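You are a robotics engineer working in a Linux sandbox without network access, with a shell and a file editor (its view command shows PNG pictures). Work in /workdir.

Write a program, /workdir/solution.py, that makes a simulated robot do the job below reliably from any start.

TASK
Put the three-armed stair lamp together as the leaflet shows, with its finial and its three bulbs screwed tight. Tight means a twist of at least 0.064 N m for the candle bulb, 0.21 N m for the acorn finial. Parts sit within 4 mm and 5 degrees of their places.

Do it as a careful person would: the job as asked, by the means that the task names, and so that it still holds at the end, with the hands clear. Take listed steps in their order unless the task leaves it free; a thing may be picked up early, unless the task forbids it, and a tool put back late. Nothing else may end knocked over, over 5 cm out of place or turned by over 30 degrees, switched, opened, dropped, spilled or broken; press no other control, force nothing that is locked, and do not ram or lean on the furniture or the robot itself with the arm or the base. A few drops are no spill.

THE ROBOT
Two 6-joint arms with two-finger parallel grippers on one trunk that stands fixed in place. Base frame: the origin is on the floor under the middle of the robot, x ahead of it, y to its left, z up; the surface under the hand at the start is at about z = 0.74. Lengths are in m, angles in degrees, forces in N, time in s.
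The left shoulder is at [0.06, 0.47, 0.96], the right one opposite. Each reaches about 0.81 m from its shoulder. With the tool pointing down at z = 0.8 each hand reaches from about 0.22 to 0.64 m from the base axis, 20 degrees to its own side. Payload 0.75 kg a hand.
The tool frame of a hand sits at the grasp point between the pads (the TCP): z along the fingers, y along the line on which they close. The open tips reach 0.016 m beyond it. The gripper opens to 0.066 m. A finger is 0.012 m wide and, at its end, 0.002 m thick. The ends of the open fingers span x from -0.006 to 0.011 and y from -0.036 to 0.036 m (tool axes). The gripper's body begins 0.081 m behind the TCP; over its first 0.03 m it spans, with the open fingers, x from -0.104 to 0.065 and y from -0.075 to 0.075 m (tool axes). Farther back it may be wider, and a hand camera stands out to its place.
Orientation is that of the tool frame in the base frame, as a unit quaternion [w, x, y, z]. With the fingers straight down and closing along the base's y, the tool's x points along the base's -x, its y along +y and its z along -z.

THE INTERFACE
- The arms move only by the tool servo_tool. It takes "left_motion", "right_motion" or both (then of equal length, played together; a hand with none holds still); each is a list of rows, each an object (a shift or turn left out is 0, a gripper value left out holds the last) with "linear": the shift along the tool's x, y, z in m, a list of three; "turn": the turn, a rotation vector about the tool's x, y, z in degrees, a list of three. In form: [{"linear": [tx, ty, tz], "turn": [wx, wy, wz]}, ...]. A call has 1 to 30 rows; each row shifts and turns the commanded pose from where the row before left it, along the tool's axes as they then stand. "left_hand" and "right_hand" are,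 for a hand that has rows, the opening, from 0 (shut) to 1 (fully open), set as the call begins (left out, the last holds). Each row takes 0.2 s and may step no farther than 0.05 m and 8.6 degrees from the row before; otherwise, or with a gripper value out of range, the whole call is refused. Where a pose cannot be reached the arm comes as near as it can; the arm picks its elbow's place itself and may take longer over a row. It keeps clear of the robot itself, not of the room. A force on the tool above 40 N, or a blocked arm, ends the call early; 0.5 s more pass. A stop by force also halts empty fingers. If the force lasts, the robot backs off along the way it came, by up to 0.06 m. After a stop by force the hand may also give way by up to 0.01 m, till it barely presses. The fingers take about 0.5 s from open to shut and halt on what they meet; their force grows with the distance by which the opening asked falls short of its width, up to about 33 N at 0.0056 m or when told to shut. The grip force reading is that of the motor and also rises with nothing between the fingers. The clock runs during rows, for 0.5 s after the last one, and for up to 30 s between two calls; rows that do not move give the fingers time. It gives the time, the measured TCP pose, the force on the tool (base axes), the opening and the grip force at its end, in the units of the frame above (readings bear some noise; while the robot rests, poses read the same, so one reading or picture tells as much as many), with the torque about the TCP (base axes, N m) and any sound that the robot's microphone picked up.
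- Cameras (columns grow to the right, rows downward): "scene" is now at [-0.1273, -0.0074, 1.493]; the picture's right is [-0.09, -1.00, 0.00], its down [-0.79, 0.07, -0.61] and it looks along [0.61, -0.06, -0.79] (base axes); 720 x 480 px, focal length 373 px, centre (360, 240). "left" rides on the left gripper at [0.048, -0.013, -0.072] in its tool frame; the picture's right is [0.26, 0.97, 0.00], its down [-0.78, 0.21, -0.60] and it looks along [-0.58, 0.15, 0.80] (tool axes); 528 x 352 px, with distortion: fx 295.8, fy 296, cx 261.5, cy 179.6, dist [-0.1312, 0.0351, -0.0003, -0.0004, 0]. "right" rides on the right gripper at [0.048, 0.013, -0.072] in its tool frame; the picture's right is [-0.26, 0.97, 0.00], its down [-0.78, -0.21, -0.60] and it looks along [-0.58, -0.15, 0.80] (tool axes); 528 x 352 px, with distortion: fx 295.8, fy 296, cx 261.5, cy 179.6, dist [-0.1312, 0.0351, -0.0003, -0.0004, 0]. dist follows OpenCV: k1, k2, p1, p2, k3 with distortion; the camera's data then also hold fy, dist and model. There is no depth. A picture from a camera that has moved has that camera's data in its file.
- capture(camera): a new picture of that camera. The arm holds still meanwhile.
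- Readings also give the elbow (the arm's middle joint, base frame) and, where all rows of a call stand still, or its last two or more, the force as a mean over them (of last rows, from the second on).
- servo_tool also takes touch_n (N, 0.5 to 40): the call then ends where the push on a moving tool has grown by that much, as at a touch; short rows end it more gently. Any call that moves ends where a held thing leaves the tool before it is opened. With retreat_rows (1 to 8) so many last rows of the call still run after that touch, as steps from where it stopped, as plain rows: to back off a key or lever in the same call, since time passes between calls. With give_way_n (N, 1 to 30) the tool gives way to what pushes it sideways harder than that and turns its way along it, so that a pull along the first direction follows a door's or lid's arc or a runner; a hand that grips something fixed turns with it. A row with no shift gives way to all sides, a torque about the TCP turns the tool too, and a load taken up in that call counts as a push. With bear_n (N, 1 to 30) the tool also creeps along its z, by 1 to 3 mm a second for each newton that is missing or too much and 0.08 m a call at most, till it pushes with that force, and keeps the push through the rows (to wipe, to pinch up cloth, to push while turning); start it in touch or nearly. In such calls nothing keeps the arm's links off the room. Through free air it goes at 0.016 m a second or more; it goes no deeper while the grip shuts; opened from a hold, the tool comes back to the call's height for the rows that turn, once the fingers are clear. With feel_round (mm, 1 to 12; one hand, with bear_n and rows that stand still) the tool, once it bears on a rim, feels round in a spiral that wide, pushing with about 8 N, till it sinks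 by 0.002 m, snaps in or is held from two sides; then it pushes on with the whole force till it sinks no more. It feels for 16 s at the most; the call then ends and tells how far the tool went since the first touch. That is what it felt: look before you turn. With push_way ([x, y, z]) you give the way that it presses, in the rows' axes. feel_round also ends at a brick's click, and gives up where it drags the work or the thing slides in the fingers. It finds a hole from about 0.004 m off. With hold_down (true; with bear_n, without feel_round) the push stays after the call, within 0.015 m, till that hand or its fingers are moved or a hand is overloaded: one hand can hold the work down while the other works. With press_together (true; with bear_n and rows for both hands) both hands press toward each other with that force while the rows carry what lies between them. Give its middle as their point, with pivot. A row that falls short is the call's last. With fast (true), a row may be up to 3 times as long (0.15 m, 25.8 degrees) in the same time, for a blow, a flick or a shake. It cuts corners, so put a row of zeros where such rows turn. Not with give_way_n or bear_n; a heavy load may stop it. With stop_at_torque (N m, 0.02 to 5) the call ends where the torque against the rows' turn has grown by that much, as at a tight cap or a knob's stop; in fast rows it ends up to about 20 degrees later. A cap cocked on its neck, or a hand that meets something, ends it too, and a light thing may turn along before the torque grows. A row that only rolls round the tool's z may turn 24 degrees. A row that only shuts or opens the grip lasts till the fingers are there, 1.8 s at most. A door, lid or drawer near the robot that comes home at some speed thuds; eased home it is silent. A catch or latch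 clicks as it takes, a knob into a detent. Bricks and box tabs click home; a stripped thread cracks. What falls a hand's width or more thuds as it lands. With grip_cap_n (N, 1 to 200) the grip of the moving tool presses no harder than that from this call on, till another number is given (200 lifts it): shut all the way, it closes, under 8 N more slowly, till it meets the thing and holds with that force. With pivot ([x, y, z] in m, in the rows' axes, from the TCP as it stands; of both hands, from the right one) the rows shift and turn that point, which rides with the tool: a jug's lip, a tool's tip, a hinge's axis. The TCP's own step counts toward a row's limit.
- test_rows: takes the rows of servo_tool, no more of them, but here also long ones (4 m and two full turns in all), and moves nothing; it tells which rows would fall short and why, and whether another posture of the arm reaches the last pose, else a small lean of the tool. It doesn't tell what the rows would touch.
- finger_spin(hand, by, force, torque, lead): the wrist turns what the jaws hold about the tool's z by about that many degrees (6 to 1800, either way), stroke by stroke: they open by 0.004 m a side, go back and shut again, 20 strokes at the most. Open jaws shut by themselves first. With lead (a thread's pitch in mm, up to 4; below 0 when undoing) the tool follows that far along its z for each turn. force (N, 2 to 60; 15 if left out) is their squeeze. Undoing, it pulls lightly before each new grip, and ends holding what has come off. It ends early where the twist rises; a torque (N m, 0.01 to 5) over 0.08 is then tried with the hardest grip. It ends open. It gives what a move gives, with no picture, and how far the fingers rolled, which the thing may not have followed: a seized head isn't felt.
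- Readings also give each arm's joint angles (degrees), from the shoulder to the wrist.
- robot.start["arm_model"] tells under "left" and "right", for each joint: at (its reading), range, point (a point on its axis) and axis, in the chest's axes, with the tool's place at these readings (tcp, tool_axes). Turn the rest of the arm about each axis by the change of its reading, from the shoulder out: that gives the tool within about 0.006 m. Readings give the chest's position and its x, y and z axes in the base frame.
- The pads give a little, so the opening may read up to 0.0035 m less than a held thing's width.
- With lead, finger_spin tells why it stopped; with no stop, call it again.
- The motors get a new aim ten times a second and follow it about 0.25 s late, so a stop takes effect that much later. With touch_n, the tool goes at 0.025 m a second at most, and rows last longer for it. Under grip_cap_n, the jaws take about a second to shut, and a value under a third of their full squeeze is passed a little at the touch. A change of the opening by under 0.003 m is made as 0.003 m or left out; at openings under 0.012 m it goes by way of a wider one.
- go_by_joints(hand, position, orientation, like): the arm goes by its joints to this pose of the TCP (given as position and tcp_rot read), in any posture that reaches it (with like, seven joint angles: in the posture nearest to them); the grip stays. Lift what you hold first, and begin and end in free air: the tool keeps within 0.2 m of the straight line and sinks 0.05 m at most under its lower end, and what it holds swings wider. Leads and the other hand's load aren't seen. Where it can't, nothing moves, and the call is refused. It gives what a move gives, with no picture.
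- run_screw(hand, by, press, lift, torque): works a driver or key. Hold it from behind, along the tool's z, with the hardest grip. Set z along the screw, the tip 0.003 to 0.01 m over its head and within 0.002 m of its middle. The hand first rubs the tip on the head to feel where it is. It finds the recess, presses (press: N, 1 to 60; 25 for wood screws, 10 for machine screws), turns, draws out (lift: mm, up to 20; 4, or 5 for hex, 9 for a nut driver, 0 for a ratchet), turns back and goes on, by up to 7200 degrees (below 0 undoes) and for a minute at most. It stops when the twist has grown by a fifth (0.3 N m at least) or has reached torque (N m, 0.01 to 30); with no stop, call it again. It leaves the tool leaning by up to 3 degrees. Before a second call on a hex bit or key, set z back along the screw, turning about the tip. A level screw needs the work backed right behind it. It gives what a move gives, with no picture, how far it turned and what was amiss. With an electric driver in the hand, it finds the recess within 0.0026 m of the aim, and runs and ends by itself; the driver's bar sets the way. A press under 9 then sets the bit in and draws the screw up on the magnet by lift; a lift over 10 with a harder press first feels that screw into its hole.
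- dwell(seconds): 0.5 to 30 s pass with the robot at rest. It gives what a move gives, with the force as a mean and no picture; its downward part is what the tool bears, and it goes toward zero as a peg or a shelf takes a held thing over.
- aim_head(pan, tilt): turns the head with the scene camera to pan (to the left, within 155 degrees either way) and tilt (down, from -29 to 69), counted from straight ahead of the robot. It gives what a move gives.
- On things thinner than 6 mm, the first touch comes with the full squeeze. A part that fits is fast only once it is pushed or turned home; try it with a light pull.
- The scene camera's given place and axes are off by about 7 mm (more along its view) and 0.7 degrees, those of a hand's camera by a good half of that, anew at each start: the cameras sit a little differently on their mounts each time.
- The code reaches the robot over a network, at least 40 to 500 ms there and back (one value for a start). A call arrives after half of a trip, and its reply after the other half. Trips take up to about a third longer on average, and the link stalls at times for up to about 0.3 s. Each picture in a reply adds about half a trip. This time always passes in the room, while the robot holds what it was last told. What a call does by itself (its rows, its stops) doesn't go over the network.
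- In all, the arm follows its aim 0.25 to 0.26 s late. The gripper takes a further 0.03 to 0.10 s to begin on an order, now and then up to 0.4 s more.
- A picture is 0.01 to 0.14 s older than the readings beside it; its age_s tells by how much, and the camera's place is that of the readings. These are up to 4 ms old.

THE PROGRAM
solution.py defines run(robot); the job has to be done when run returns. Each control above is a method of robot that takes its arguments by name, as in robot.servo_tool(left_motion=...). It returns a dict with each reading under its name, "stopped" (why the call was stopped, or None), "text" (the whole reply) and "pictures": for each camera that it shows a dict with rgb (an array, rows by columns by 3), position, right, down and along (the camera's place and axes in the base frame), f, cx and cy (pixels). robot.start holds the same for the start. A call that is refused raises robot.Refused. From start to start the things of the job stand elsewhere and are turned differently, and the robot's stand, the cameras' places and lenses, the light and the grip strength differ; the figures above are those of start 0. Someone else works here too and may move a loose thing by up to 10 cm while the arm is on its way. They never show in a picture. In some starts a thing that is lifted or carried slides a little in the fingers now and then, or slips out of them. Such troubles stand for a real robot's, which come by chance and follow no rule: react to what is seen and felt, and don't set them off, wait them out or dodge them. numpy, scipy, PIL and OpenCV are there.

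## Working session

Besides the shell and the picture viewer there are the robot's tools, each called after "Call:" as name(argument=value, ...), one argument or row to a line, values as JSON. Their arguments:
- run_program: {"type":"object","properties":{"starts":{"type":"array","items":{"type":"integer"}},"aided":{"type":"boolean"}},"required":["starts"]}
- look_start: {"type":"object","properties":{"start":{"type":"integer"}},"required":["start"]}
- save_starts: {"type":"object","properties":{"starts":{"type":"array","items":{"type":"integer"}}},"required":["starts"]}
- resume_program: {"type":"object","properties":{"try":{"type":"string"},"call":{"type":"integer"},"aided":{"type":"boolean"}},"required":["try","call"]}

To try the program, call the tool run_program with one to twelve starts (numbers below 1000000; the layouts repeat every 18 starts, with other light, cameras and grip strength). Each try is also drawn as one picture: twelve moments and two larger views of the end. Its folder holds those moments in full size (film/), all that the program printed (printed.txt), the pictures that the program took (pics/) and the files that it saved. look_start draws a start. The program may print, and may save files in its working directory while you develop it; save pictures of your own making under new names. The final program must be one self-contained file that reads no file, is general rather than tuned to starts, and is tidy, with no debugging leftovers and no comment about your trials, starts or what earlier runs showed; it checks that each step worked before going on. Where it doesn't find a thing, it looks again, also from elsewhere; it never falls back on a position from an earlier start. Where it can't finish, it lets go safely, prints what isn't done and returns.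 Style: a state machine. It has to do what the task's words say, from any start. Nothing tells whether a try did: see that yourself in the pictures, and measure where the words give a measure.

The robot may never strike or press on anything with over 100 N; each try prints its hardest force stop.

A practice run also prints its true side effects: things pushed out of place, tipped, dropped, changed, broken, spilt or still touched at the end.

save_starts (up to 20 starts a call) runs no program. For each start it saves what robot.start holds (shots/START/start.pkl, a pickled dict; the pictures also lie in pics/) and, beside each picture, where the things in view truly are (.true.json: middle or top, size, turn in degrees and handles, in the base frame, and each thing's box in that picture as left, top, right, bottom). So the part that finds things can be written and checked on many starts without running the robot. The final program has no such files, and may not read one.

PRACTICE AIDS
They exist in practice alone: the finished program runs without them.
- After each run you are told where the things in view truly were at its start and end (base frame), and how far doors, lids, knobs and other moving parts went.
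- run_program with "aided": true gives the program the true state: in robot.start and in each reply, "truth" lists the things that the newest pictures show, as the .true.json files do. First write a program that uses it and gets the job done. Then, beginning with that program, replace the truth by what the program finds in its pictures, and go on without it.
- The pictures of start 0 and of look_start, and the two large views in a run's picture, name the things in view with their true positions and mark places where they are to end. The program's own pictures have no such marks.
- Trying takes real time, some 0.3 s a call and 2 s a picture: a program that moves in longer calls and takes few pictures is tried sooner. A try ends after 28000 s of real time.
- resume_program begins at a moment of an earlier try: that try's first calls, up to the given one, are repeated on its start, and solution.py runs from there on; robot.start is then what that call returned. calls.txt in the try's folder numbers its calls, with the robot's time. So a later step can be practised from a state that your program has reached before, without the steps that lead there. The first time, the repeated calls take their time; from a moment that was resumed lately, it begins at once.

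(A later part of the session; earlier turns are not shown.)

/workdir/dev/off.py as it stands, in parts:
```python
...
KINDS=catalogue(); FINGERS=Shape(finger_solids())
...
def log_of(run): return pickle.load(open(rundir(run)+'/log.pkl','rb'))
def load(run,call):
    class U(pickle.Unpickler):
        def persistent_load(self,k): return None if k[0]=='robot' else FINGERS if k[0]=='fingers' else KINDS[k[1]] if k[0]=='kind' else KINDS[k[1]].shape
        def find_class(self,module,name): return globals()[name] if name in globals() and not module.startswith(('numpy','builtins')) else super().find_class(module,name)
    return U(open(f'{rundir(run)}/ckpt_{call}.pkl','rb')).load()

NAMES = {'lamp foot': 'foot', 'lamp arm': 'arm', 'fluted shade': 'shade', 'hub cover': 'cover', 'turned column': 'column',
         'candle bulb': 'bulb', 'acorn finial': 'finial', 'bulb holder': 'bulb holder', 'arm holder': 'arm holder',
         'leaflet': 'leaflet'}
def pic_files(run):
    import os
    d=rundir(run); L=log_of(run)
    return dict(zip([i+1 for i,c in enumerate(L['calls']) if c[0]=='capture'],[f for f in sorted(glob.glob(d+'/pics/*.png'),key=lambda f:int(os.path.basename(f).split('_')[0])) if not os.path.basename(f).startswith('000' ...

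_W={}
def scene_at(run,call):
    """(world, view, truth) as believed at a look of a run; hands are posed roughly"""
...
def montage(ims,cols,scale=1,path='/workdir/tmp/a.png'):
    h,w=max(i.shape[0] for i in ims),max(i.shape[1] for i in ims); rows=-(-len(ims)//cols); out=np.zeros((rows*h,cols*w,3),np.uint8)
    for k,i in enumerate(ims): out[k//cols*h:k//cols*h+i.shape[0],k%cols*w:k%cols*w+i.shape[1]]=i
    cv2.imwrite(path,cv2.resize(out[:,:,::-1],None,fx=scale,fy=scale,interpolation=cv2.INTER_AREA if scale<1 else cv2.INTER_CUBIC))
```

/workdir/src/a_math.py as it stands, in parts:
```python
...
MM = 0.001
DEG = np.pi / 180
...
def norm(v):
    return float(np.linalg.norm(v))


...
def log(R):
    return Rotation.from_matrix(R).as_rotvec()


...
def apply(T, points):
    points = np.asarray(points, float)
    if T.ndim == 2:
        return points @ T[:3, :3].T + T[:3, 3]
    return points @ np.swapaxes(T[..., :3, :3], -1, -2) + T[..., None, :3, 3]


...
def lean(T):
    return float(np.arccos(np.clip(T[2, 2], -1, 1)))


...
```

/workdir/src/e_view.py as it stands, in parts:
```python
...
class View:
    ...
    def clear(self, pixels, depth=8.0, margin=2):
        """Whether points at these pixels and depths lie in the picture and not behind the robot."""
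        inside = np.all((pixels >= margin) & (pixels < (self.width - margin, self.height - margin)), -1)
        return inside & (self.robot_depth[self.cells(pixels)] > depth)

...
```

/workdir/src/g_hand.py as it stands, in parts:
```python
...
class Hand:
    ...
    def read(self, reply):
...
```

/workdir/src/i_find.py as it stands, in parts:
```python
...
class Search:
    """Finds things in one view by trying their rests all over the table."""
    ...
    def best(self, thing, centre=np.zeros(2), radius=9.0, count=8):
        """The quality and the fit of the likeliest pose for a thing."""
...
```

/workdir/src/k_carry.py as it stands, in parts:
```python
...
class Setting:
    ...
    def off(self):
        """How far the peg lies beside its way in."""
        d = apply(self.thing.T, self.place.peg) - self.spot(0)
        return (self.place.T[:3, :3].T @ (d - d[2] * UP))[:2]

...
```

Call:
run_program(
  starts=[124,126,128,129,130,131],
  aided=true,
)

```text
start 124: the program ran to its end; ended at 625 s after 397 calls; force stops 0; side effects: lamp arm1 on the floor; picture: runs/036_start124/film.png
truly, at the start (base frame, m): lamp foot middle [0.47, 0.019, 0.834], turned -4.0 degrees; lamp arm middle [0.487, 0.461, 0.771], turned 104.0 degrees; fluted shade middle [0.349, -0.119, 0.78], turned -75.0 degrees; lamp arm middle [0.533, 0.263, 0.779], turned 64.0 degrees; fluted shade middle [0.584, -0.273, 0.78], turned -172.0 degrees; lamp arm middle [0.363, 0.443, 0.771], turned 21.0 degrees; fluted shade middle [0.383, -0.4, 0.78], turned -89.0 degrees; hub cover middle [0.335, 0.265, 0.754], turned -157.0 degrees; turned column middle [0.299, 0.102, 0.77], turned 32.0 degrees; candle bulb middle [0.648, -0.394, 0.753], turned 136.0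 degrees; candle bulb middle [0.549, -0.156, 0.753], turned -31.0 degrees; candle bulb middle [0.31, -0.277, 0.753], turned 93.0 degrees; acorn finial middle [0.333, 0.0, 0.754], turned 106.0 degrees; bulb holder middle [0.44, -0.25, 0.75], turned -90.0 degrees; arm holder middle [0.489, 0.3, 0.757], turned -90.0 degrees; leaflet middle [0.704, 0.03, 0.873], turned -90.0 degrees
truly, at the end (base frame, m): lamp foot middle [0.331, 0.113, 0.834], turned -6.0 degrees; lamp arm middle [0.487, 0.461, 0.771], turned 104.0 degrees; fluted shade middle [0.503, -0.098, 0.767], turned -95.0 degrees; fluted shade middle [0.584, -0.273, 0.78], turned -172.0 degrees; lamp arm middle [0.363, 0.443, 0.771], turned 21.0 degrees; fluted shade middle [0.383, -0.4, 0.78], turned -89.0 degrees; hub cover middle [0.664, 0.36, 0.754], turned 173.0 degrees; turned column middle [0.561, -0.089, 0.77], turned 3.0 degrees; candle bulb middle [0.648, -0.394, 0.753], turned 136.0 degrees; candle bulb middle [0.549, -0.156, 0.753], turned -31.0 degrees; candle bulb middle [0.31, -0.277, 0.753], turned 93.0 degrees; acorn finial middle [0.306, -0.151, 0.754], turned -179.0 degrees; arm holder middle [0.489, 0.3, 0.757], turned -90.0 degrees; bulb holder middle [0.44, -0.25, 0.75], turned -90.0 degrees
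Setback: the right hand has run into something.
Setback: the right hand has run into something.
Setback: the right hand has run into something.
Setback: the right hand has run into something.
Setback: the right hand has run into something.
Setback: the right hand has run into something.
Setback: the arm does not seem to sit in its place.
Setback: the arm is nowhere to be seen.
Not done: shade, shade, shade, arm, arm, arm, cover, bulb, bulb, bulb, column, finial.

start 126: the program ran to its end; ended at 472 s after 343 calls; force stops 0; side effects: none; picture: runs/036_start126/film.png
truly, at the start (base frame, m): lamp foot middle [0.487, 0.046, 0.834], turned 165.0 degrees; lamp arm middle [0.449, 0.46, 0.771], turned -177.0 degrees; fluted shade middle [0.613, -0.27, 0.78], turned 29.0 degrees; lamp arm middle [0.494, 0.286, 0.785], turned 1.0 degrees; fluted shade middle [0.708, -0.379, 0.78], turned -138.0 degrees; lamp arm middle [0.606, 0.316, 0.771], turned 85.0 degrees; fluted shade middle [0.451, -0.441, 0.78], turned 42.0 degrees; hub cover middle [0.334, 0.236, 0.754], turned -26.0 degrees; turned column middle [0.288, 0.383, 0.77], turned -8.0 degrees; candle bulb middle [0.349, 0.032, 0.753], turned -142.0 degrees; candle bulb middle [0.326, -0.117, 0.753], turned -102.0 degrees; candle bulb middle [0.331, -0.273, 0.753], turned -106.0 degrees; acorn finial middle [0.316, -0.209, 0.754], turned -31.0 degrees; bulb holder middle [0.44, -0.25, 0.75], turned -90.0 degrees; arm holder middle [0.489, 0.286, 0.757], turned -89.0 degrees; leaflet middle [0.704, 0.03, 0.873], turned -90.0 degrees
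truly, at the end (base frame, m): lamp foot middle [0.342, 0.076, 0.834], turned 167.0 degrees; lamp arm middle [0.449, 0.46, 0.771], turned -177.0 degrees; fluted shade middle [0.613, -0.27, 0.78], turned 29.0 degrees; lamp arm middle [0.494, 0.286, 0.785], turned 1.0 degrees; fluted shade middle [0.708, -0.379, 0.78], turned -138.0 degrees; lamp arm middle [0.295, 0.119, 0.795], turned 135.0 degrees; fluted shade middle [0.451, -0.441, 0.78], turned 42.0 degrees; hub cover middle [0.36, 0.328, 0.754], turned -9.0 degrees; turned column middle [0.288, 0.383, 0.77], turned -8.0 degrees; candle bulb middle [0.546, -0.119, 0.753], turned 68.0 degrees; candle bulb middle [0.326, -0.117, 0.753], turned -102.0 degrees; candle bulb middle [0.331, -0.273, 0.753], turned -106.0 degrees; acorn finial middle [0.316, -0.209, 0.754], turned -31.0 degrees; arm holder middle [0.489, 0.286, 0.757], turned -89.0 degrees; bulb holder middle [0.44, -0.25, 0.75], turned -90.0 degrees
Setback: the left hand was stopped: stopped in row 8 (left hand): the held thing left the tool; the commanded pose is now the measured one.
Setback: the arm does not seem to sit in its place.
Setback: the arm is nowhere to be seen.
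Setback: the arm is nowhere to be seen.
Not done: shade, shade, shade, arm, arm, arm, cover, bulb, bulb, bulb, column, finial.

start 128: the program ran to its end; ended at 581 s after 372 calls; force stops 0; side effects: none; picture: runs/036_start128/film.png
truly, at the start (base frame, m): lamp foot middle [0.5, 0.068, 0.834], turned -180.0 degrees; lamp arm middle [0.497, 0.438, 0.771], turned -147.0 degrees; fluted shade middle [0.324, -0.114, 0.78], turned -110.0 degrees; lamp arm middle [0.506, 0.298, 0.779], turned -13.0 degrees; fluted shade middle [0.515, -0.206, 0.78], turned -102.0 degrees; lamp arm middle [0.321, 0.212, 0.771], turned -109.0 degrees; fluted shade middle [0.582, -0.114, 0.78], turned 35.0 degrees; hub cover middle [0.335, 0.408, 0.754], turned -26.0 degrees; turned column middle [0.356, 0.512, 0.77], turned 24.0 degrees; candle bulb middle [0.365, -0.026, 0.753], turned -73.0 degrees; candle bulb middle [0.303, -0.237, 0.753], turned -59.0 degrees; candle bulb middle [0.305, 0.078, 0.753], turned 163.0 degrees; acorn finial middle [0.577, -0.307, 0.754], turned 26.0 degrees; bulb holder middle [0.44, -0.15, 0.75], turned -90.0 degrees; arm holder middle [0.486, 0.285, 0.757], turned -84.0 degrees
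truly, at the end (base frame, m): lamp foot middle [0.362, 0.083, 0.834], turned -179.0 degrees; lamp arm middle [0.297, 0.119, 0.824], turned 151.0 degrees; fluted shade middle [0.324, -0.114, 0.78], turned -110.0 degrees; lamp arm middle [0.438, 0.613, 0.759], turned 177.0 degrees; fluted shade middle [0.515, -0.206, 0.78], turned -102.0 degrees; lamp arm middle [0.363, 0.009, 0.823], turned -89.0 degrees; fluted shade middle [0.582, -0.114, 0.78], turned 35.0 degrees; hub cover middle [0.335, 0.408, 0.754], turned -26.0 degrees; turned column middle [0.356, 0.512, 0.77], turned 24.0 degrees; candle bulb middle [0.361, -0.213, 0.753], turned -68.0 degrees; candle bulb middle [0.303, -0.237, 0.753], turned -59.0 degrees; candle bulb middle [0.465, -0.33, 0.753], turned 111.0 degrees; acorn finial middle [0.577, -0.307, 0.754], turned 26.0 degrees; arm holder middle [0.486, 0.285, 0.757], turned -84.0 degrees; bulb holder middle [0.44, -0.15, 0.75], turned -90.0 degrees
Setback: the left arm did not get where it was sent: stopped (left hand): the held thing left the tool; the commanded pose is now the measured one.
Setback: the arm does not seem to sit in its place.
Not done: shade, shade, shade, arm, cover, bulb, bulb, bulb, column, finial.

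start 129: the program ran to its end; ended at 408 s after 306 calls; force stops 0; side effects: lamp arm0 on the floor; picture: runs/036_start129/film.png
truly, at the start (base frame, m): lamp foot middle [0.478, -0.056, 0.834], turned -175.0 degrees; lamp arm middle [0.534, 0.471, 0.771], turned 132.0 degrees; fluted shade middle [0.587, -0.435, 0.78], turned -66.0 degrees; lamp arm middle [0.5, 0.308, 0.785], turned -3.0 degrees; fluted shade middle [0.323, -0.21, 0.78], turned -28.0 degrees; lamp arm middle [0.495, 0.228, 0.785], turned -3.0 degrees; fluted shade middle [0.474, -0.44, 0.78], turned -93.0 degrees; hub cover middle [0.388, 0.108, 0.754], turned 29.0 degrees; turned column middle [0.355, 0.347, 0.77], turned -175.0 degrees; candle bulb middle [0.33, -0.085, 0.753], turned 153.0 degrees; candle bulb middle [0.61, -0.324, 0.753], turned -8.0 degrees; candle bulb middle [0.327, -0.362, 0.753], turned 149.0 degrees; acorn finial middle [0.618, -0.235, 0.754], turned -15.0 degrees; arm holder middle [0.494, 0.308, 0.757], turned -93.0 degrees; leaflet middle [0.686, 0.054, 0.873], turned -91.0 degrees; bulb holder middle [0.44, -0.25, 0.75], turned -90.0 degrees
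truly, at the end (base frame, m): lamp foot middle [0.329, 0.089, 0.834], turned -178.0 degrees; fluted shade middle [0.587, -0.435, 0.78], turned -66.0 degrees; lamp arm middle [0.5, 0.308, 0.785], turned -3.0 degrees; fluted shade middle [0.323, -0.21, 0.78], turned -28.0 degrees; lamp arm middle [0.495, 0.228, 0.785], turned -3.0 degrees; fluted shade middle [0.474, -0.44, 0.78], turned -93.0 degrees; hub cover middle [0.526, -0.185, 0.754], turned 38.0 degrees; turned column middle [0.355, 0.347, 0.77], turned -175.0 degrees; candle bulb middle [0.33, -0.085, 0.753], turned 153.0 degrees; candle bulb middle [0.61, -0.324, 0.753], turned -8.0 degrees; candle bulb middle [0.327, -0.362, 0.753], turned 149.0 degrees; acorn finial middle [0.618, -0.235, 0.754], turned -15.0 degrees; arm holder middle [0.494, 0.308, 0.757], turned -93.0 degrees; bulb holder middle [0.44, -0.25, 0.75], turned -90.0 degrees
Setback: the arm does not seem to sit in its place.
Setback: the arm is nowhere to be seen.
Setback: the arm is nowhere to be seen.
Not done: shade, shade, shade, arm, arm, arm, cover, bulb, bulb, bulb, column, finial.

start 130: the program ran to its end; ended at 561 s after 367 calls; force stops 0; side effects: none; picture: runs/036_start130/film.png
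truly, at the start (base frame, m): lamp foot middle [0.502, 0.116, 0.834], turned -96.0 degrees; lamp arm middle [0.532, 0.587, 0.771], turned -83.0 degrees; fluted shade middle [0.532, -0.027, 0.78], turned 49.0 degrees; lamp arm middle [0.523, 0.428, 0.779], turned -98.0 degrees; fluted shade middle [0.329, -0.226, 0.78], turned -43.0 degrees; lamp arm middle [0.39, 0.543, 0.771], turned 48.0 degrees; fluted shade middle [0.604, -0.134, 0.78], turned 178.0 degrees; hub cover middle [0.327, 0.306, 0.754], turned -3.0 degrees; turned column middle [0.43, 0.259, 0.77], turned -61.0 degrees; candle bulb middle [0.369, -0.011, 0.753], turned -69.0 degrees; candle bulb middle [0.361, -0.097, 0.753], turned -87.0 degrees; candle bulb middle [0.456, -0.317, 0.753], turned 140.0 degrees; acorn finial middle [0.531, -0.173, 0.754], turned 4.0 degrees; bulb holder middle [0.44, -0.15, 0.75], turned -90.0 degrees; arm holder middle [0.47, 0.416, 0.757], turned -94.0 degrees; leaflet middle [0.704, 0.13, 0.873], turned -90.0 degrees
truly, at the end (base frame, m): lamp foot middle [0.381, 0.123, 0.834], turned -97.0 degrees; lamp arm middle [0.673, 0.49, 0.759], turned 44.0 degrees; fluted shade middle [0.532, -0.027, 0.78], turned 49.0 degrees; lamp arm middle [0.337, 0.063, 0.823], turned -127.0 degrees; fluted shade middle [0.329, -0.226, 0.78], turned -43.0 degrees; lamp arm middle [0.351, 0.191, 0.824], turned 113.0 degrees; fluted shade middle [0.604, -0.134, 0.78], turned 178.0 degrees; hub cover middle [0.327, 0.306, 0.754], turned -3.0 degrees; turned column middle [0.314, 0.415, 0.77], turned -34.0 degrees; candle bulb middle [0.439, -0.219, 0.781], turned -83.0 degrees; candle bulb middle [0.361, -0.097, 0.753], turned -87.0 degrees; candle bulb middle [0.456, -0.317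, 0.753], turned 140.0 degrees; acorn finial middle [0.531, -0.173, 0.754], turned 4.0 degrees; arm holder middle [0.47, 0.416, 0.757], turned -94.0 degrees; bulb holder middle [0.439, -0.15, 0.75], turned -91.0 degrees
Setback: the arm does not seem to sit in its place.
Setback: the arm does not seem to sit in its place.
Not done: shade, shade, shade, arm, cover, bulb, bulb, bulb, column, finial.

start 131: the program ran to its end; ended at 493 s after 377 calls; force stops 0; side effects: lamp arm1 on the floor; picture: runs/036_start131/film.png
truly, at the start (base frame, m): lamp foot middle [0.506, 0.113, 0.834], turned 178.0 degrees; lamp arm middle [0.343, 0.5, 0.771], turned -71.0 degrees; fluted shade middle [0.553, -0.227, 0.78], turned 77.0 degrees; lamp arm middle [0.493, 0.5, 0.771], turned 180.0 degrees; fluted shade middle [0.335, -0.338, 0.78], turned -90.0 degrees; lamp arm middle [0.359, 0.277, 0.771], turned 90.0 degrees; fluted shade middle [0.665, -0.246, 0.78], turned -138.0 degrees; hub cover middle [0.321, 0.147, 0.754], turned 170.0 degrees; turned column middle [0.389, 0.369, 0.77], turned 85.0 degrees; candle bulb middle [0.348, -0.245, 0.753], turned 157.0 degrees; candle bulb middle [0.409, -0.022, 0.753], turned 159.0 degrees; candle bulb middle [0.554, -0.358, 0.753], turned 33.0 degrees; acorn finial middle [0.318, -0.099, 0.754], turned 56.0 degrees; bulb holder middle [0.44, -0.2, 0.75], turned -90.0 degrees; arm holder middle [0.489, 0.35, 0.757], turned -90.0 degrees
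truly, at the end (base frame, m): lamp foot middle [0.333, 0.142, 0.834], turned -166.0 degrees; lamp arm middle [0.351, 0.522, 0.759], turned 1.0 degrees; fluted shade middle [0.553, -0.227, 0.78], turned 77.0 degrees; fluted shade middle [0.335, -0.338, 0.78], turned -90.0 degrees; lamp arm middle [0.679, 0.461, 0.759], turned 45.0 degrees; fluted shade middle [0.665, -0.246, 0.78], turned -138.0 degrees; hub cover middle [0.53, -0.061, 0.754], turned 140.0 degrees; turned column middle [0.389, 0.369, 0.77], turned 85.0 degrees; candle bulb middle [0.348, -0.245, 0.753], turned 157.0 degrees; candle bulb middle [0.409, -0.022, 0.753], turned 159.0 degrees; candle bulb middle [0.554, -0.358, 0.753], turned 33.0 degrees; acorn finial middle [0.318, -0.099, 0.754], turned 56.0 degrees; arm holder middle [0.489, 0.351, 0.757], turned -90.0 degrees; bulb holder middle [0.44, -0.2, 0.75], turned -90.0 degrees
Setback: the arm does not seem to sit in its place.
Setback: the arm does not seem to sit in its place.
Setback: the arm is nowhere to be seen.
Setback: the arm is nowhere to be seen.
Not done: shade, shade, shade, arm, arm, arm, cover, bulb, bulb, bulb, column, finial.
```

```bash
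cd /workdir && cat > dev/slips.py <<'E'
# slips.py 'RUN*': where held things left the tool
exec(open('/workdir/dev/off.py').read())
import os
for pat in sys.argv[1:]:
  for d in sorted(glob.glob('/workdir/runs/'+pat)):
    if not os.path.exists(d+'/log.pkl'): continue
    try: L=pickle.load(open(d+'/log.pkl','rb'))
    except Exception as e: continue
    says=[n for n in L['notes'] if n[0]=='say']
    for i,c in enumerate(L['calls']):
        if not isinstance(c[2],str) and c[2].get('stopped') and 'left the tool' in c[2]['stopped']:
            h='left' if '(left' in c[2]['stopped'] else 'right'
            tk=[n for n in says if n[1]<=i and n[2].startswith('take ')][-1]; st=[n for n in says if n[1]<=i and n[2].startswith(('STATE','put','  ','grip'))][-1]
            print(os.path.basename(d),i+1,tk[2].split()[1],'since take',i-tk[1],c[0],np.round(c[2][h+'_position'],2),st[2][:34])
E
python3 dev/slips.py '02[4-9]*' '03*'
```

```text
024_start76 139 foot since take 17 servo_tool [0.38 0.12 0.85] STATE slide_foot
024_start77 139 foot since take 18 servo_tool [0.36 0.11 0.86] STATE slide_foot
026_start81 103 foot since take 17 servo_tool [0.36 0.08 0.86] STATE slide_foot
026_start82 140 foot since take 23 servo_tool [0.39 0.16 0.86] STATE slide_foot
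026_start85 174 foot since take 17 servo_tool [0.35 0.1  0.86] STATE slide_foot
026_start86 393 cover since take 10 servo_tool [0.35 0.25 0.81] grip 24.1 25.0
026_start86 944 shade since take 10 go_by_joints [ 0.47 -0.1   0.95] put shade on arm [284.99 -34.08 82
026_start88 422 finial since take 10 servo_tool [ 0.32 -0.2   0.8 ] grip 28.5 28.6
027_start100 130 foot since take 12 servo_tool [0.46 0.06 0.85] STATE slide_foot
027_start100 152 foot since take 13 servo_tool [0.41 0.12 0.85] STATE slide_foot
027_start90 130 foot since take 16 servo_tool [0.38 0.06 0.86] STATE slide_foot
027_start92 190 foot since take 17 servo_tool [0.34 0.07 0.86] STATE slide_foot
027_start92 992 finial since take 12 go_by_joints [ 0.36 -0.2   0.86] put finial on foot [378.64  84.96 
027_start94 135 foot since take 20 servo_tool [0.38 0.11 0.85] STATE slide_foot
027_start95 792 shade since take 14 go_by_joints [ 0.34 -0.33  0.95] put shade on arm [228.18 188.05 82
027_start97 79 cover since take 7 servo_tool [0.36 0.22 0.81] grip 24.4 25.0
027_start97 813 shade since take 11 go_by_joints [ 0.4  -0.16  1.  ] put shade on arm [393.77 327.25 82
031_start105 997 shade since take 11 go_by_joints [ 0.37 -0.15  0.92] put shade on arm [406.73  33.41 82
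031_start107 162 foot since take 13 servo_tool [ 0.36 -0.02  0.86] STATE slide_foot
031_start110 145 foot since take 19 servo_tool [0.35 0.07 0.86] STATE slide_foot
031_start112 137 foot since take 16 servo_tool [0.4  0.12 0.85] STATE slide_foot
034_start118 127 foot since take 13 servo_tool [0.47 0.05 0.85] STATE slide_foot
034_start120 295 arm since take 9 go_by_joints [0.41 0.29 0.92] put arm on foot [220.04  73.78 857
034_start120 442 cover since take 10 servo_tool [0.29 0.35 0.81] grip 24.5 25.0
034_start120 574 finial since take 11 servo_tool [ 0.35 -0.36  0.8 ] grip 28.3 28.6
034_start123 932 shade since take 13 servo_tool [ 0.62 -0.35  0.85] grip 58.3 58.0
034_start125 170 foot since take 12 servo_tool [0.35 0.01 0.86] STATE slide_foot
036_start126 135 foot since take 17 servo_tool [0.34 0.05 0.86] STATE slide_foot
036_start128 189 arm since take 12 go_by_joints [0.54 0.46 0.92] put arm on foot [264.89 132.86 857
```

```bash
cd /workdir && python3 dev/brief.py 036_start124 036_start126 036_start128 036_start130 036_start131 | cut -c1-260
```

```text
== 036_start124 397
50 site [330. 110.] cost 27.88 False ['cover', 'column', 'finial']
50 column 14 r p22 y75 c0.17 ->None(555,-95) c0.16 relT  lean 0/0
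83 site [330. 110.] cost 22.35 False ['cover', 'finial']
83 cover 10 l p15 y15 c0.25 ->None(660,355) c0.08 relT  lean 0/0
116 site [330. 110.] cost 19.87 False ['finial']
116 finial 15 r p90 y0 c0.44 ->None(452,-123) c0.5 !!133 the right hand has run into something ->None(452,-123) c0.86 !!135 the right hand has run into something ->None(334,-20) c1.63 relT  lean 89/90
154 site [330. 110.] cost 19.87 False ['finial']
154 finial 15 r p98 y0 c0.82 ->None(452,-123) c2.15 !!168 the right hand has run into something ->None(452,-123) c4.74 !!172 the right hand has run into something ->None(338,-18) c3.0 relT  lean 87/90
191 site [330. 110.] cost 19.87 False ['finial']
191 finial 15 r p-82 y180 c1.11 ->None(484,-110) c2.05 !!207 the right hand has run into something ->None(484,-110) c2.29 !!209 the right hand has run into something ->None(341,-18) c0.72 relT  lean 88/90
234 site [330. 110.] cost 19.87 False ['finial']
234 finial 15 r p-90 y180 c0.78 ->None(300,-136) c2.1 relT  lean 90/90
264 site [330. 110.] cost 17.37 False []
264 foot 3 r p30 y90 c0.3 relT  lean 0/0
288 site [328.16 111. ] cost 12.0 True []
288 arm 9 l p25 y180 c0.42 ->foot(228,67) c1.44 relF [3.46 -1.38 24.13] lean 1/? !!316 the arm does not seem to sit in its place [survey 322] !!394 the arm is nowhere to be seen
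== 036_start126 343
56 site [340. 70.] cost 13.43 False ['cover', 'bulb']
56 cover 10 l p0 y315 c0.0 ->None(360,325) c0.0 relT  lean 0/0
83 site [340. 70.] cost 7.95 False ['bulb']
83 bulb 13 r p75 y0 c1.26 ->None(577,-125) c0.67 relT  lean 87/86
117 site [340. 70.] cost 5.44 False []
117 foot 3 l p30 y315 c0.35 !!135 the left hand was stopped: stopped in row 8 (left hand): the h
141 site [340. 70.] cost 5.54 False []
141 foot 3 l p30 y30 c0.69 relT  lean 0/0
157 site [342.69 74.58] cost 3.55 True []
157 arm 9 l p25 y180 c0.4 ->foot(263,149) c1.41 relF [4.38 0.28 22.79] lean 0/? !!186 the arm does not seem to sit in its place [survey 192] !!266 the arm is nowhere to be seen [survey 267] !!340 the arm is nowhere to be seen
== 036_start128 372
59 site [350. 90.] cost 18.02 False ['arm', 'bulb', 'bulb']
59 bulb 13 r p82 y0 c0.6 ->None(334,-241) c1.03 relT  lean 86/86
89 site [360. 80.] cost 17.21 False ['arm', 'bulb']
89 bulb 12 r p98 y0 c0.78 ->None(428,-335) c0.73 relT  lean 85/86
119 site [360. 80.] cost 11.64 False ['arm']
119 arm 7 r p-45 y30 c1.28 ->None(372,-362) c0.77 relT  lean 56/57
150 site [360. 80.] cost 9.08 False []
150 foot 3 l p30 y300 c0.34 relT  lean 0/0
176 site [360.11 80. ] cost 4.09 True []
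176 arm 8 l p25 y180 c0.49 ->foot(265,133) c1.7 !!189 the left arm did not get where it was sent: stopped (left hand
197 site [359.96 79.91] cost 4.12 True []
197 arm 9 l p-35 y0 c3.54 ->foot(453,136) c3.61 relF [7.14 1.58 24.81] lean 1/? !!222 the arm does not seem to sit in its place [survey 228]
237 site [360.74 81.45] cost 6.54 True ['arm']
237 arm 9 l p-60 y105 c0.38 ->None(402,637) c1.05 relT  lean 56/57
266 site [361.07 81.94] cost 4.04 True []
266 arm 7 r p25 y180 c4.38 ->foot(363,-27) c4.4 relF [-0.52 0.99 16.3 ] lean 2/2
302 arm 7 r p20 y180 c0.91 push [2.05 2.1 1.67]
318 arm 8 l p25 y180 c5.43 ->foot(266,135) c3.77 relF [-0.98 0.08 12.65] lean 1/2
358 arm 8 l p20 y180 c1.14 push [2.15 -2.65 1.56]
== 036_start130 367
51 site [380. 120.] cost 13.61 False ['bulb', 'column']
51 column 14 l p0 y330 c0.0 ->None(315,415) c0.0 relT  lean 0/0
79 site [380. 120.] cost 8.14 False ['bulb']
79 bulb 11 r p-52 y180 c1.97 ->bulb holder(441,-223) c1.15 relT [0.59 0.05 -0.54] lean 1/0
114 site [380. 120.] cost 5.64 False []
114 foot 3 l p30 y345 c0.36 relT  lean 0/0
139 site [381.82 121.58] cost 0.83 True []
139 arm 7 l p25 y180 c0.42 ->foot(338,221) c1.39 relF [5.19 -0.36 24.16] lean 0/? !!165 the arm does not seem to sit in its place
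171 site [381.78 121.36] cost 3.33 True ['arm']
171 arm 7 l p-52 y225 c1.03 ->None(680,533) c1.42 relT  lean 56/57
200 site [381.8 121.42] cost 0.83 True []
200 arm 9 l p25 y180 c0.43 ->foot(338,221) c1.28 relF [7.65 -0.78 24.42] lean 0/? !!225 the arm does not seem to sit in its place
231 site [381.87 121.38] cost 3.32 True ['arm']
231 arm 9 l p-68 y90 c0.34 ->None(573,583) c0.42 relT  lean 56/57
259 site [381.86 121.4 ] cost 0.82 True []
259 arm 8 l p25 y180 c0.47 ->foot(338,221) c1.11 relF [-0.42 0.01 12.46] lean 2/2
298 arm 8 l p20 y180 c0.59 push [2.77 -2.24 1.35]
313 arm 9 l p20 y180 c5.29 ->foot(317,34) c4.57 relT [0.95 1.41 10.22] lean 3/2
348 arm 9 l p-30 y0 c1.0 push [0.99 -0.2 1.98]
== 036_start131 377
57 site [330. 140.] cost 15.01 False ['arm', 'cover']
57 cover 10 r p30 y60 c0.31 ->None(525,-65) c0.38 relT  lean 0/0
87 site [330. 140.] cost 9.51 False ['arm']
87 arm 8 l p-30 y255 c0.3 ->None(680,503) c0.37 relT  lean 56/57
117 site [330. 140.] cost 7.01 False []
117 foot 3 l p-30 y180 c0.51 relT  lean 0/0
146 site [330.07 139.16] cost 1.71 True []
146 arm 7 l p25 y180 c0.58 ->foot(408,215) c1.39 relF [3.26 -0.01 23.5 ] lean 0/? !!173 the arm does not seem to sit in its place
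179 site [330.13 138.9 ] cost 4.2 True ['arm']
179 arm 7 l p-75 y270 c1.17 ->None(378,547) c1.17 relT  lean 56/57
208 site [330.16 139.13] cost 1.7 True []
208 arm 9 l p20 y180 c1.02 ->foot(226,169) c2.28 relF [8.47 0.32 23.93] lean 0/? !!238 the arm does not seem to sit in its place [survey 244] !!309 the arm is nowhere to be seen [survey 310] !!374 the arm is nowhere to be seen
```

```bash
cd /workdir && python3 dev/lg.py 036_start124 116 136 -c | cut -c1-200; python3 dev/lg.py 036_start126 184 200 | cut -c1-200; cat > tmp/t4.py <<'E'
exec(open('/workdir/dev/off.py').read())
run='036_start126'; L=log_of(run); files=pic_files(run)
cs=[c for c in files if 186<c<215]; print(cs)
for c in cs[:3]:
    r=L['calls'][c-1][2]
    print(c,[(np.round(t['centre'],3),t.get('tilt')) for t in r.get('truth',[]) if t['name'] in('lamp arm',)])
ims=[cv2.resize(cv2.imread(files[c])[:,:,::-1],(528,352)) for c in cs[:3]]
run='036_start124'; files=pic_files(run); cs=[c for c in files if 120<c<142]; print(cs)
ims+=[cv2.resize(cv2.imread(files[c])[:,:,::-1],(528,352)) for c in cs[-3:]]
montage(ims,3)
E
rm -f tmp/a.png; python3 tmp/t4.py
```

```text
116 > capture scene
116 STATE choose_job
116 site [330. 110.] cost 19.87 False ['finial']
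116 STATE take
116 take finial 15 right pitch 90.0 yaw 0.0 cost 0.44 [ 59.61  51.54  65.57   1.57  60.79 -43.98]
117 > go_by_joints left rows0 {} t203 p[ 516.   406.6 1000.3] F[ 3.6 -0.5  1.4] M[-0.02  0.   -0.06] w47.3 g0 
118 > go_by_joints left rows0 {} t204 p[ 322.5  446.5 1059.2] F[ 2.9 -0.4  0.6] M[ 0.    0.   -0.04] w47.3 g0 
119 > servo_tool right rows3 {'right_hand': 0.7666666666666666, 'grip_cap_n': 200} t206 p[ 319.5 -448.7 1058.8] F[ 1.2 -0.1 -0.3] M[-0.01  0.02  0.04] w49.0 g0 
120 > go_by_joints right rows0 {} t208 p[ 421.3 -239.   987.3] F[-2.9 -1.1 -1.1] M[ 0.    0.06 -0.01] w49.0 g0 
121 > go_by_joints right rows0 {} t209 p[328.7   3.1 814.2] F[-3.2 -3.4 -0.2] M[ 0.01  0.03 -0.03] w49.0 g0 
122 > capture right
122 revise finial 1.0 1.0 1.0
123 > servo_tool right rows3 {} t212 p[331.8   4.6 791. ] F[-1.6 -4.3  1.4] M[-0.01  0.04  0.05] w49.0 g0 
124 > capture right
125 > servo_tool right rows6 {} t214 p[334.2   4.4 765.4] F[-2.9 -3.7  1.7] M[-0.06  0.03  0.05] w49.0 g0 
126 > servo_tool right rows3 {} t216 p[332.3   3.5 763.6] F[ 1.8  3.7 -0.5] M[0.01 0.03 0.04] w49.0 g0 
126 settled [ 0.07  0.22  0.09  0.72 -0.25  0.64]
127 > servo_tool right rows7 {'right_hand': 0.0, 'grip_cap_n': 200} t218 p[331.1   2.8 763.7] F[ 0.8 -0.1  0.6] M[ 0.05 -0.02  0.03] w28.2 g21 
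127 grip 28.2 28.6
128 > servo_tool right rows7 {} t221 p[330.8   2.8 802.2] F[ 0.5 -0.2 -3.4] M[ 0.03 -0.03  0.03] w28.2 g21 
129 > capture right
129 in hand [ 0.05  0.15  0.06 -0.92 -0.01  0.2 ] sag [-0.13  1.85 -0.03 -0.05  0.47 -0.07]
129 STATE set_down
129 put finial on None [ 451.66 -123.34  754.39] cost 0.5 [41.91 52.92 62.92 -0.15 63.25  0.53]
130 > go_by_joints right rows0 {} t223 p[332.2   2.4 829.8] F[ 0.   0.2 -2.4] M[ 0.03 -0.02  0.06] w28.2 g21 
131 > go_by_joints right rows0 {} t224 p[408.8 -49.1 890.9] F[ 0.   0.5 -3. ] M[ 0.03 -0.01  0.1 ] w28.2 g21 
132 > go_by_joints right rows0 {} t225 p[ 473.2 -109.1  834.8] F[ 1.1 -0.6  1.4] M[-0.03  0.01  0.05] w28.2 g20 
133 > go_by_joints right rows0 {} t226 p[ 480.3 -107.   817.5] F[ 4.1  0.9 11.9] M[0.01 0.32 0.03] w28.2 g20 
133 TROUBLE the right hand has run into something
133 STATE recover
134 > dwell right rows0 {'seconds': 0.5} t228 p[ 480.7 -105.9  817.4] F[ 5.6  1.7 12.9] M[ 0.01  0.42 -0.02] w28.1 g21 
134 STATE put_aside
134 STATE set_down
134 put finial on None [ 451.66 -123.34  754.39] cost 0.86 [41.9  52.93 62.92 -0.11 63.24  0.53]
135 > go_by_joints right rows0 {} t229 p[ 480.9 -105.5  817.2] F[ 5.5  0.2 11.6] M[-0.03  0.37 -0.04] w28.1 g21 
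135 TROUBLE the right hand has run into something
135 STATE recover
136 > dwell right rows0 {'seconds': 0.5} t230 p[ 480.9 -105.1  817.2] F[ 6.4  2.8 12.8] M[ 0.    0.42 -0.06] w27.9 g21 
136 STATE put_aside
136 STATE set_down
136 put finial on None [334.18 -20.03 753.54] cost 1.63 [ 59.58  51.5   65.82   1.66  60.45 -44.13]
186 released False [ 4.38  0.28 22.79] 0.32 []
186 TROUBLE the arm does not seem to sit in its place
186 STATE recover
187 STATE choose_job
187 STATE inspect
190 tipped 0.35 0.6
190 find arm 9 0.23 False [317.2  126.94 757.72]
190 find arm 9 0.33 False [313.25 133.52 745.68]
192 tipped 0.37 0.71
192 find arm 9 0.2 False [314.7  125.28 764.08]
192 find arm 9 0.25 False [286.57  95.21 757.14]
192 STATE survey
196 find arm 9 -0.82 False [497.92 203.65 789.5 ]
196 STATE sweep
199 find arm 9 -0.04 False [412.95  88.31 812.77]
199 STATE sweep
[190, 192, 196, 199, 201, 205, 208, 213]
190 [(array([0.45, 0.46, 0.77]), 0), (array([0.49, 0.29, 0.79]), 3), (array([0.29, 0.12, 0.8 ]), 65)]
192 [(array([0.45, 0.46, 0.77]), 0), (array([0.49, 0.29, 0.79]), 3), (array([0.29, 0.12, 0.8 ]), 65)]
196 [(array([0.45, 0.46, 0.77]), 0), (array([0.49, 0.29, 0.79]), 3), (array([0.29, 0.12, 0.8 ]), 65)]
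[122, 124, 129, 141]
```

View /workdir/tmp/a.png

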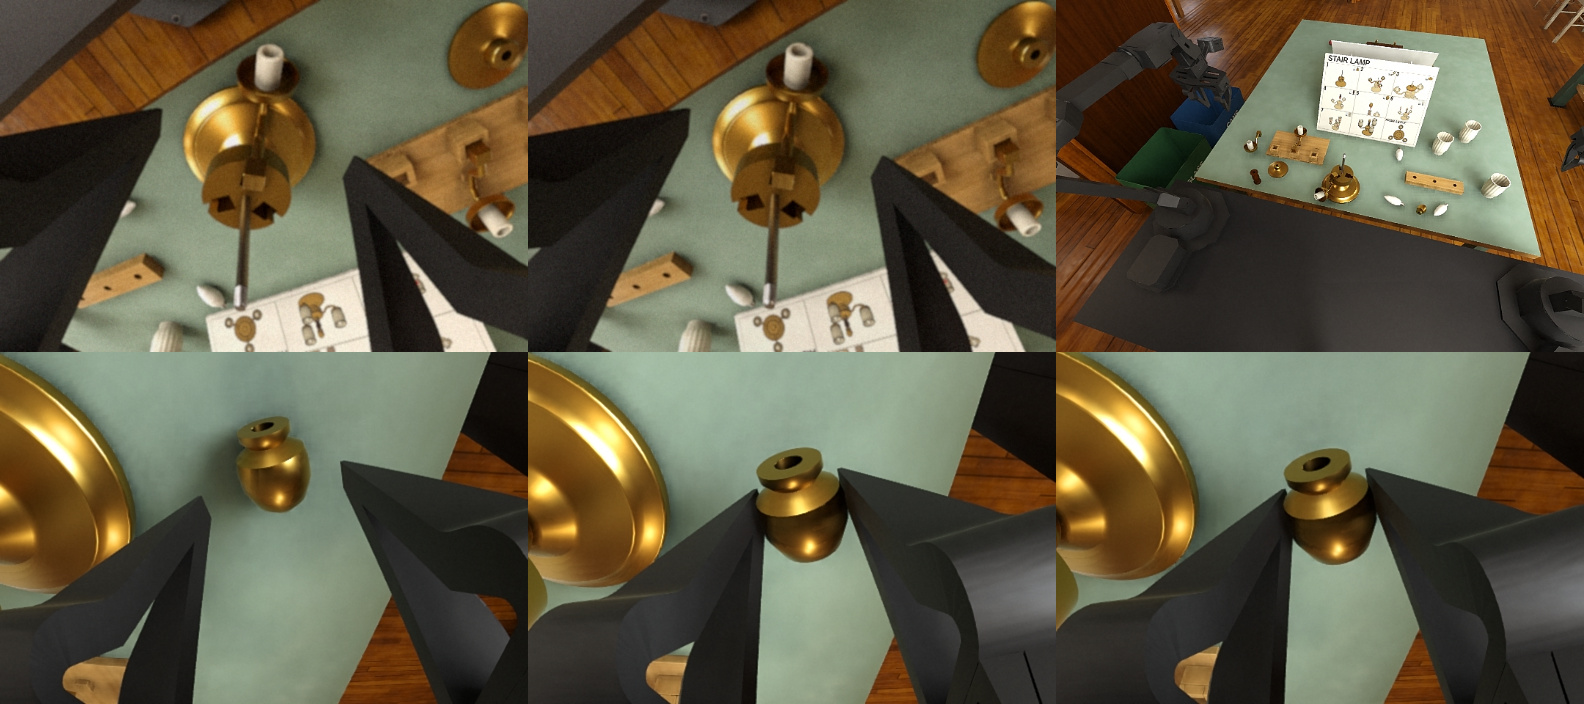

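```bash
cd /workdir && cat > tmp/t5.py <<'E'
exec(open('/workdir/dev/off.py').read())
run='036_start124'; L=log_of(run)
job=load(run,116); w=job.world
for t in w.things: print(t.kind.name,t.known,t.checked,np.round(t.middle/MM),round(lean(t.T)/DEG))
for c in (116,141):
    print(c,[(t['name'][-6:],np.round(np.array(t['centre'])/MM),t.get('tilt')) for t in L['calls'][c-1][2].get('truth',[]) if t['centre'][1]<0.05])
E
python3 tmp/t5.py
```

```text
leaflet True False [703.  26. 872.] 0
arm holder True False [487. 298. 757.] 0
bulb holder True False [ 435. -254.  750.] 0
foot True True [467.  17. 834.] 0
shade True True [ 345. -122.  780.] 0
shade True True [ 580. -278.  780.] 0
shade True True [ 378. -403.  780.] 0
arm True True [487. 459. 771.] 0
arm True True [362. 441. 771.] 0
arm True True [531. 260. 778.] 0
cover True True [662. 356. 754.] 0
bulb True True [ 641. -401.  753.] 87
bulb True True [ 543. -160.  753.] 87
bulb True True [ 307. -281.  753.] 86
column True True [557. -94. 770.] 0
finial True True [329.  -2. 754.] 88
116 [('p foot', array([470.,  19., 834.]), 0), (' shade', array([ 349., -119.,  780.]), 0), (' shade', array([ 584., -273.,  780.]), 0), (' shade', array([ 383., -400.,  780.]), 0), ('column', array([561., -89., 770.]), 0), ('e bulb', array([ 648., -394.,  753.]), 86), ('e bulb', array([ 549., -156.,  753.]), 86), ('e bulb', array([ 310., -277.,  753.]), 86), ('finial', array([333.,   0., 754.]), 90), ('eaflet', array([704.,  30., 873.]), 0), ('holder', array([ 440., -250.,  750.]), 0)]
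141 [('p foot', array([470.,  19., 834.]), 0), (' shade', array([ 495., -104.,  767.]), 88), (' shade', array([ 584., -273.,  780.]), 0), (' shade', array([ 383., -400.,  780.]), 0), ('column', array([561., -89., 770.]), 0), ('e bulb', array([ 648., -394.,  753.]), 86), ('e bulb', array([ 549., -156.,  753.]), 86), ('e bulb', array([ 310., -277.,  753.]), 86), ('finial', array([334.,   0., 795.]), 89), ('holder', array([ 440., -250.,  750.]), 0), ('eaflet', array([704.,  30., 873.]), 0)]
```

```bash
cd /workdir && cat > dev/miss.py <<'E'
# miss.py 'RUN*': head looks in which a loose part had really moved, or was missed
exec(open('/workdir/dev/off.py').read())
import functools,os
log_of=functools.lru_cache(2)(log_of); pic_files=functools.lru_cache(2)(pic_files)
tot=0
for pat in sys.argv[1:]:
  for d in sorted(glob.glob('/workdir/runs/'+pat)):
    run=os.path.basename(d); L=log_of(run); _W.clear()
    for n in L['notes']:
        if n[0]!='look' or n[2]!='scene' or n[1]<45: continue
        tot+=1
        truth=L['calls'][n[1]-1][2].get('truth',[])
        for i,name,T,o in n[4]:
            if name in('foot','leaflet','arm holder','bulb holder'): continue
            mid=apply(T,KINDS[name].shape.centre)
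            if mid[2]>0.8: continue
            ds=[norm(np.array(t['centre'])[:2]-mid[:2]) for t in truth if NAMES[t['name']]==name]
            moved_=min(ds,default=9)>(0.04 if name=='arm' else 0.022)
            if o is False or (moved_ and o is not None) or (moved_ and min(ds,default=9)<0.2 and len(ds)==KINDS[name].count):
                w,v,_=scene_at(run,n[1]); th=w.things[i]
                t0=time.time(); q,f=Search(w,v,[th]).best(th,mid,0.15)
                c=f and apply(f.T,th.shape.centre)
                err=f and min([norm(np.array(t['centre'])[:2]-c[:2]) for t in truth if NAMES[t['name']]==name],default=9)
                print(run[-7:],n[1],name,'seen',o,'truly off',round(min(ds,default=9)/MM),'found q',round(q,2),'shift',f and round(norm((c-mid)[:2])/MM),'err',f and round(err/MM),'t',round(time.time()-t0,1),flush=True)
print(tot)
E
(python3 dev/miss.py '034*' > tmp/m1.txt 2>&1 & python3 dev/miss.py '036*' '031*' > tmp/m2.txt 2>&1; wait); cat tmp/m1.txt tmp/m2.txt | head -90
```

```text
tart124 241 arm seen False truly off 19 found q 0.79 shift 22 err 4 t 2.1
tart124 521 arm seen False truly off 13 found q 0.41 shift 87 err 77 t 1.2
182
tart124 154 shade seen False truly off 151 found q 0.0 shift None err None t 0.2
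tart124 229 shade seen False truly off 160 found q -1.45 shift 3 err 161 t 0.2
tart105 1039 shade seen False truly off 13 found q 1.06 shift 19 err 14 t 1.5
tart113 450 arm seen False truly off 21 found q 0.54 shift 22 err 19 t 0.9
222
```

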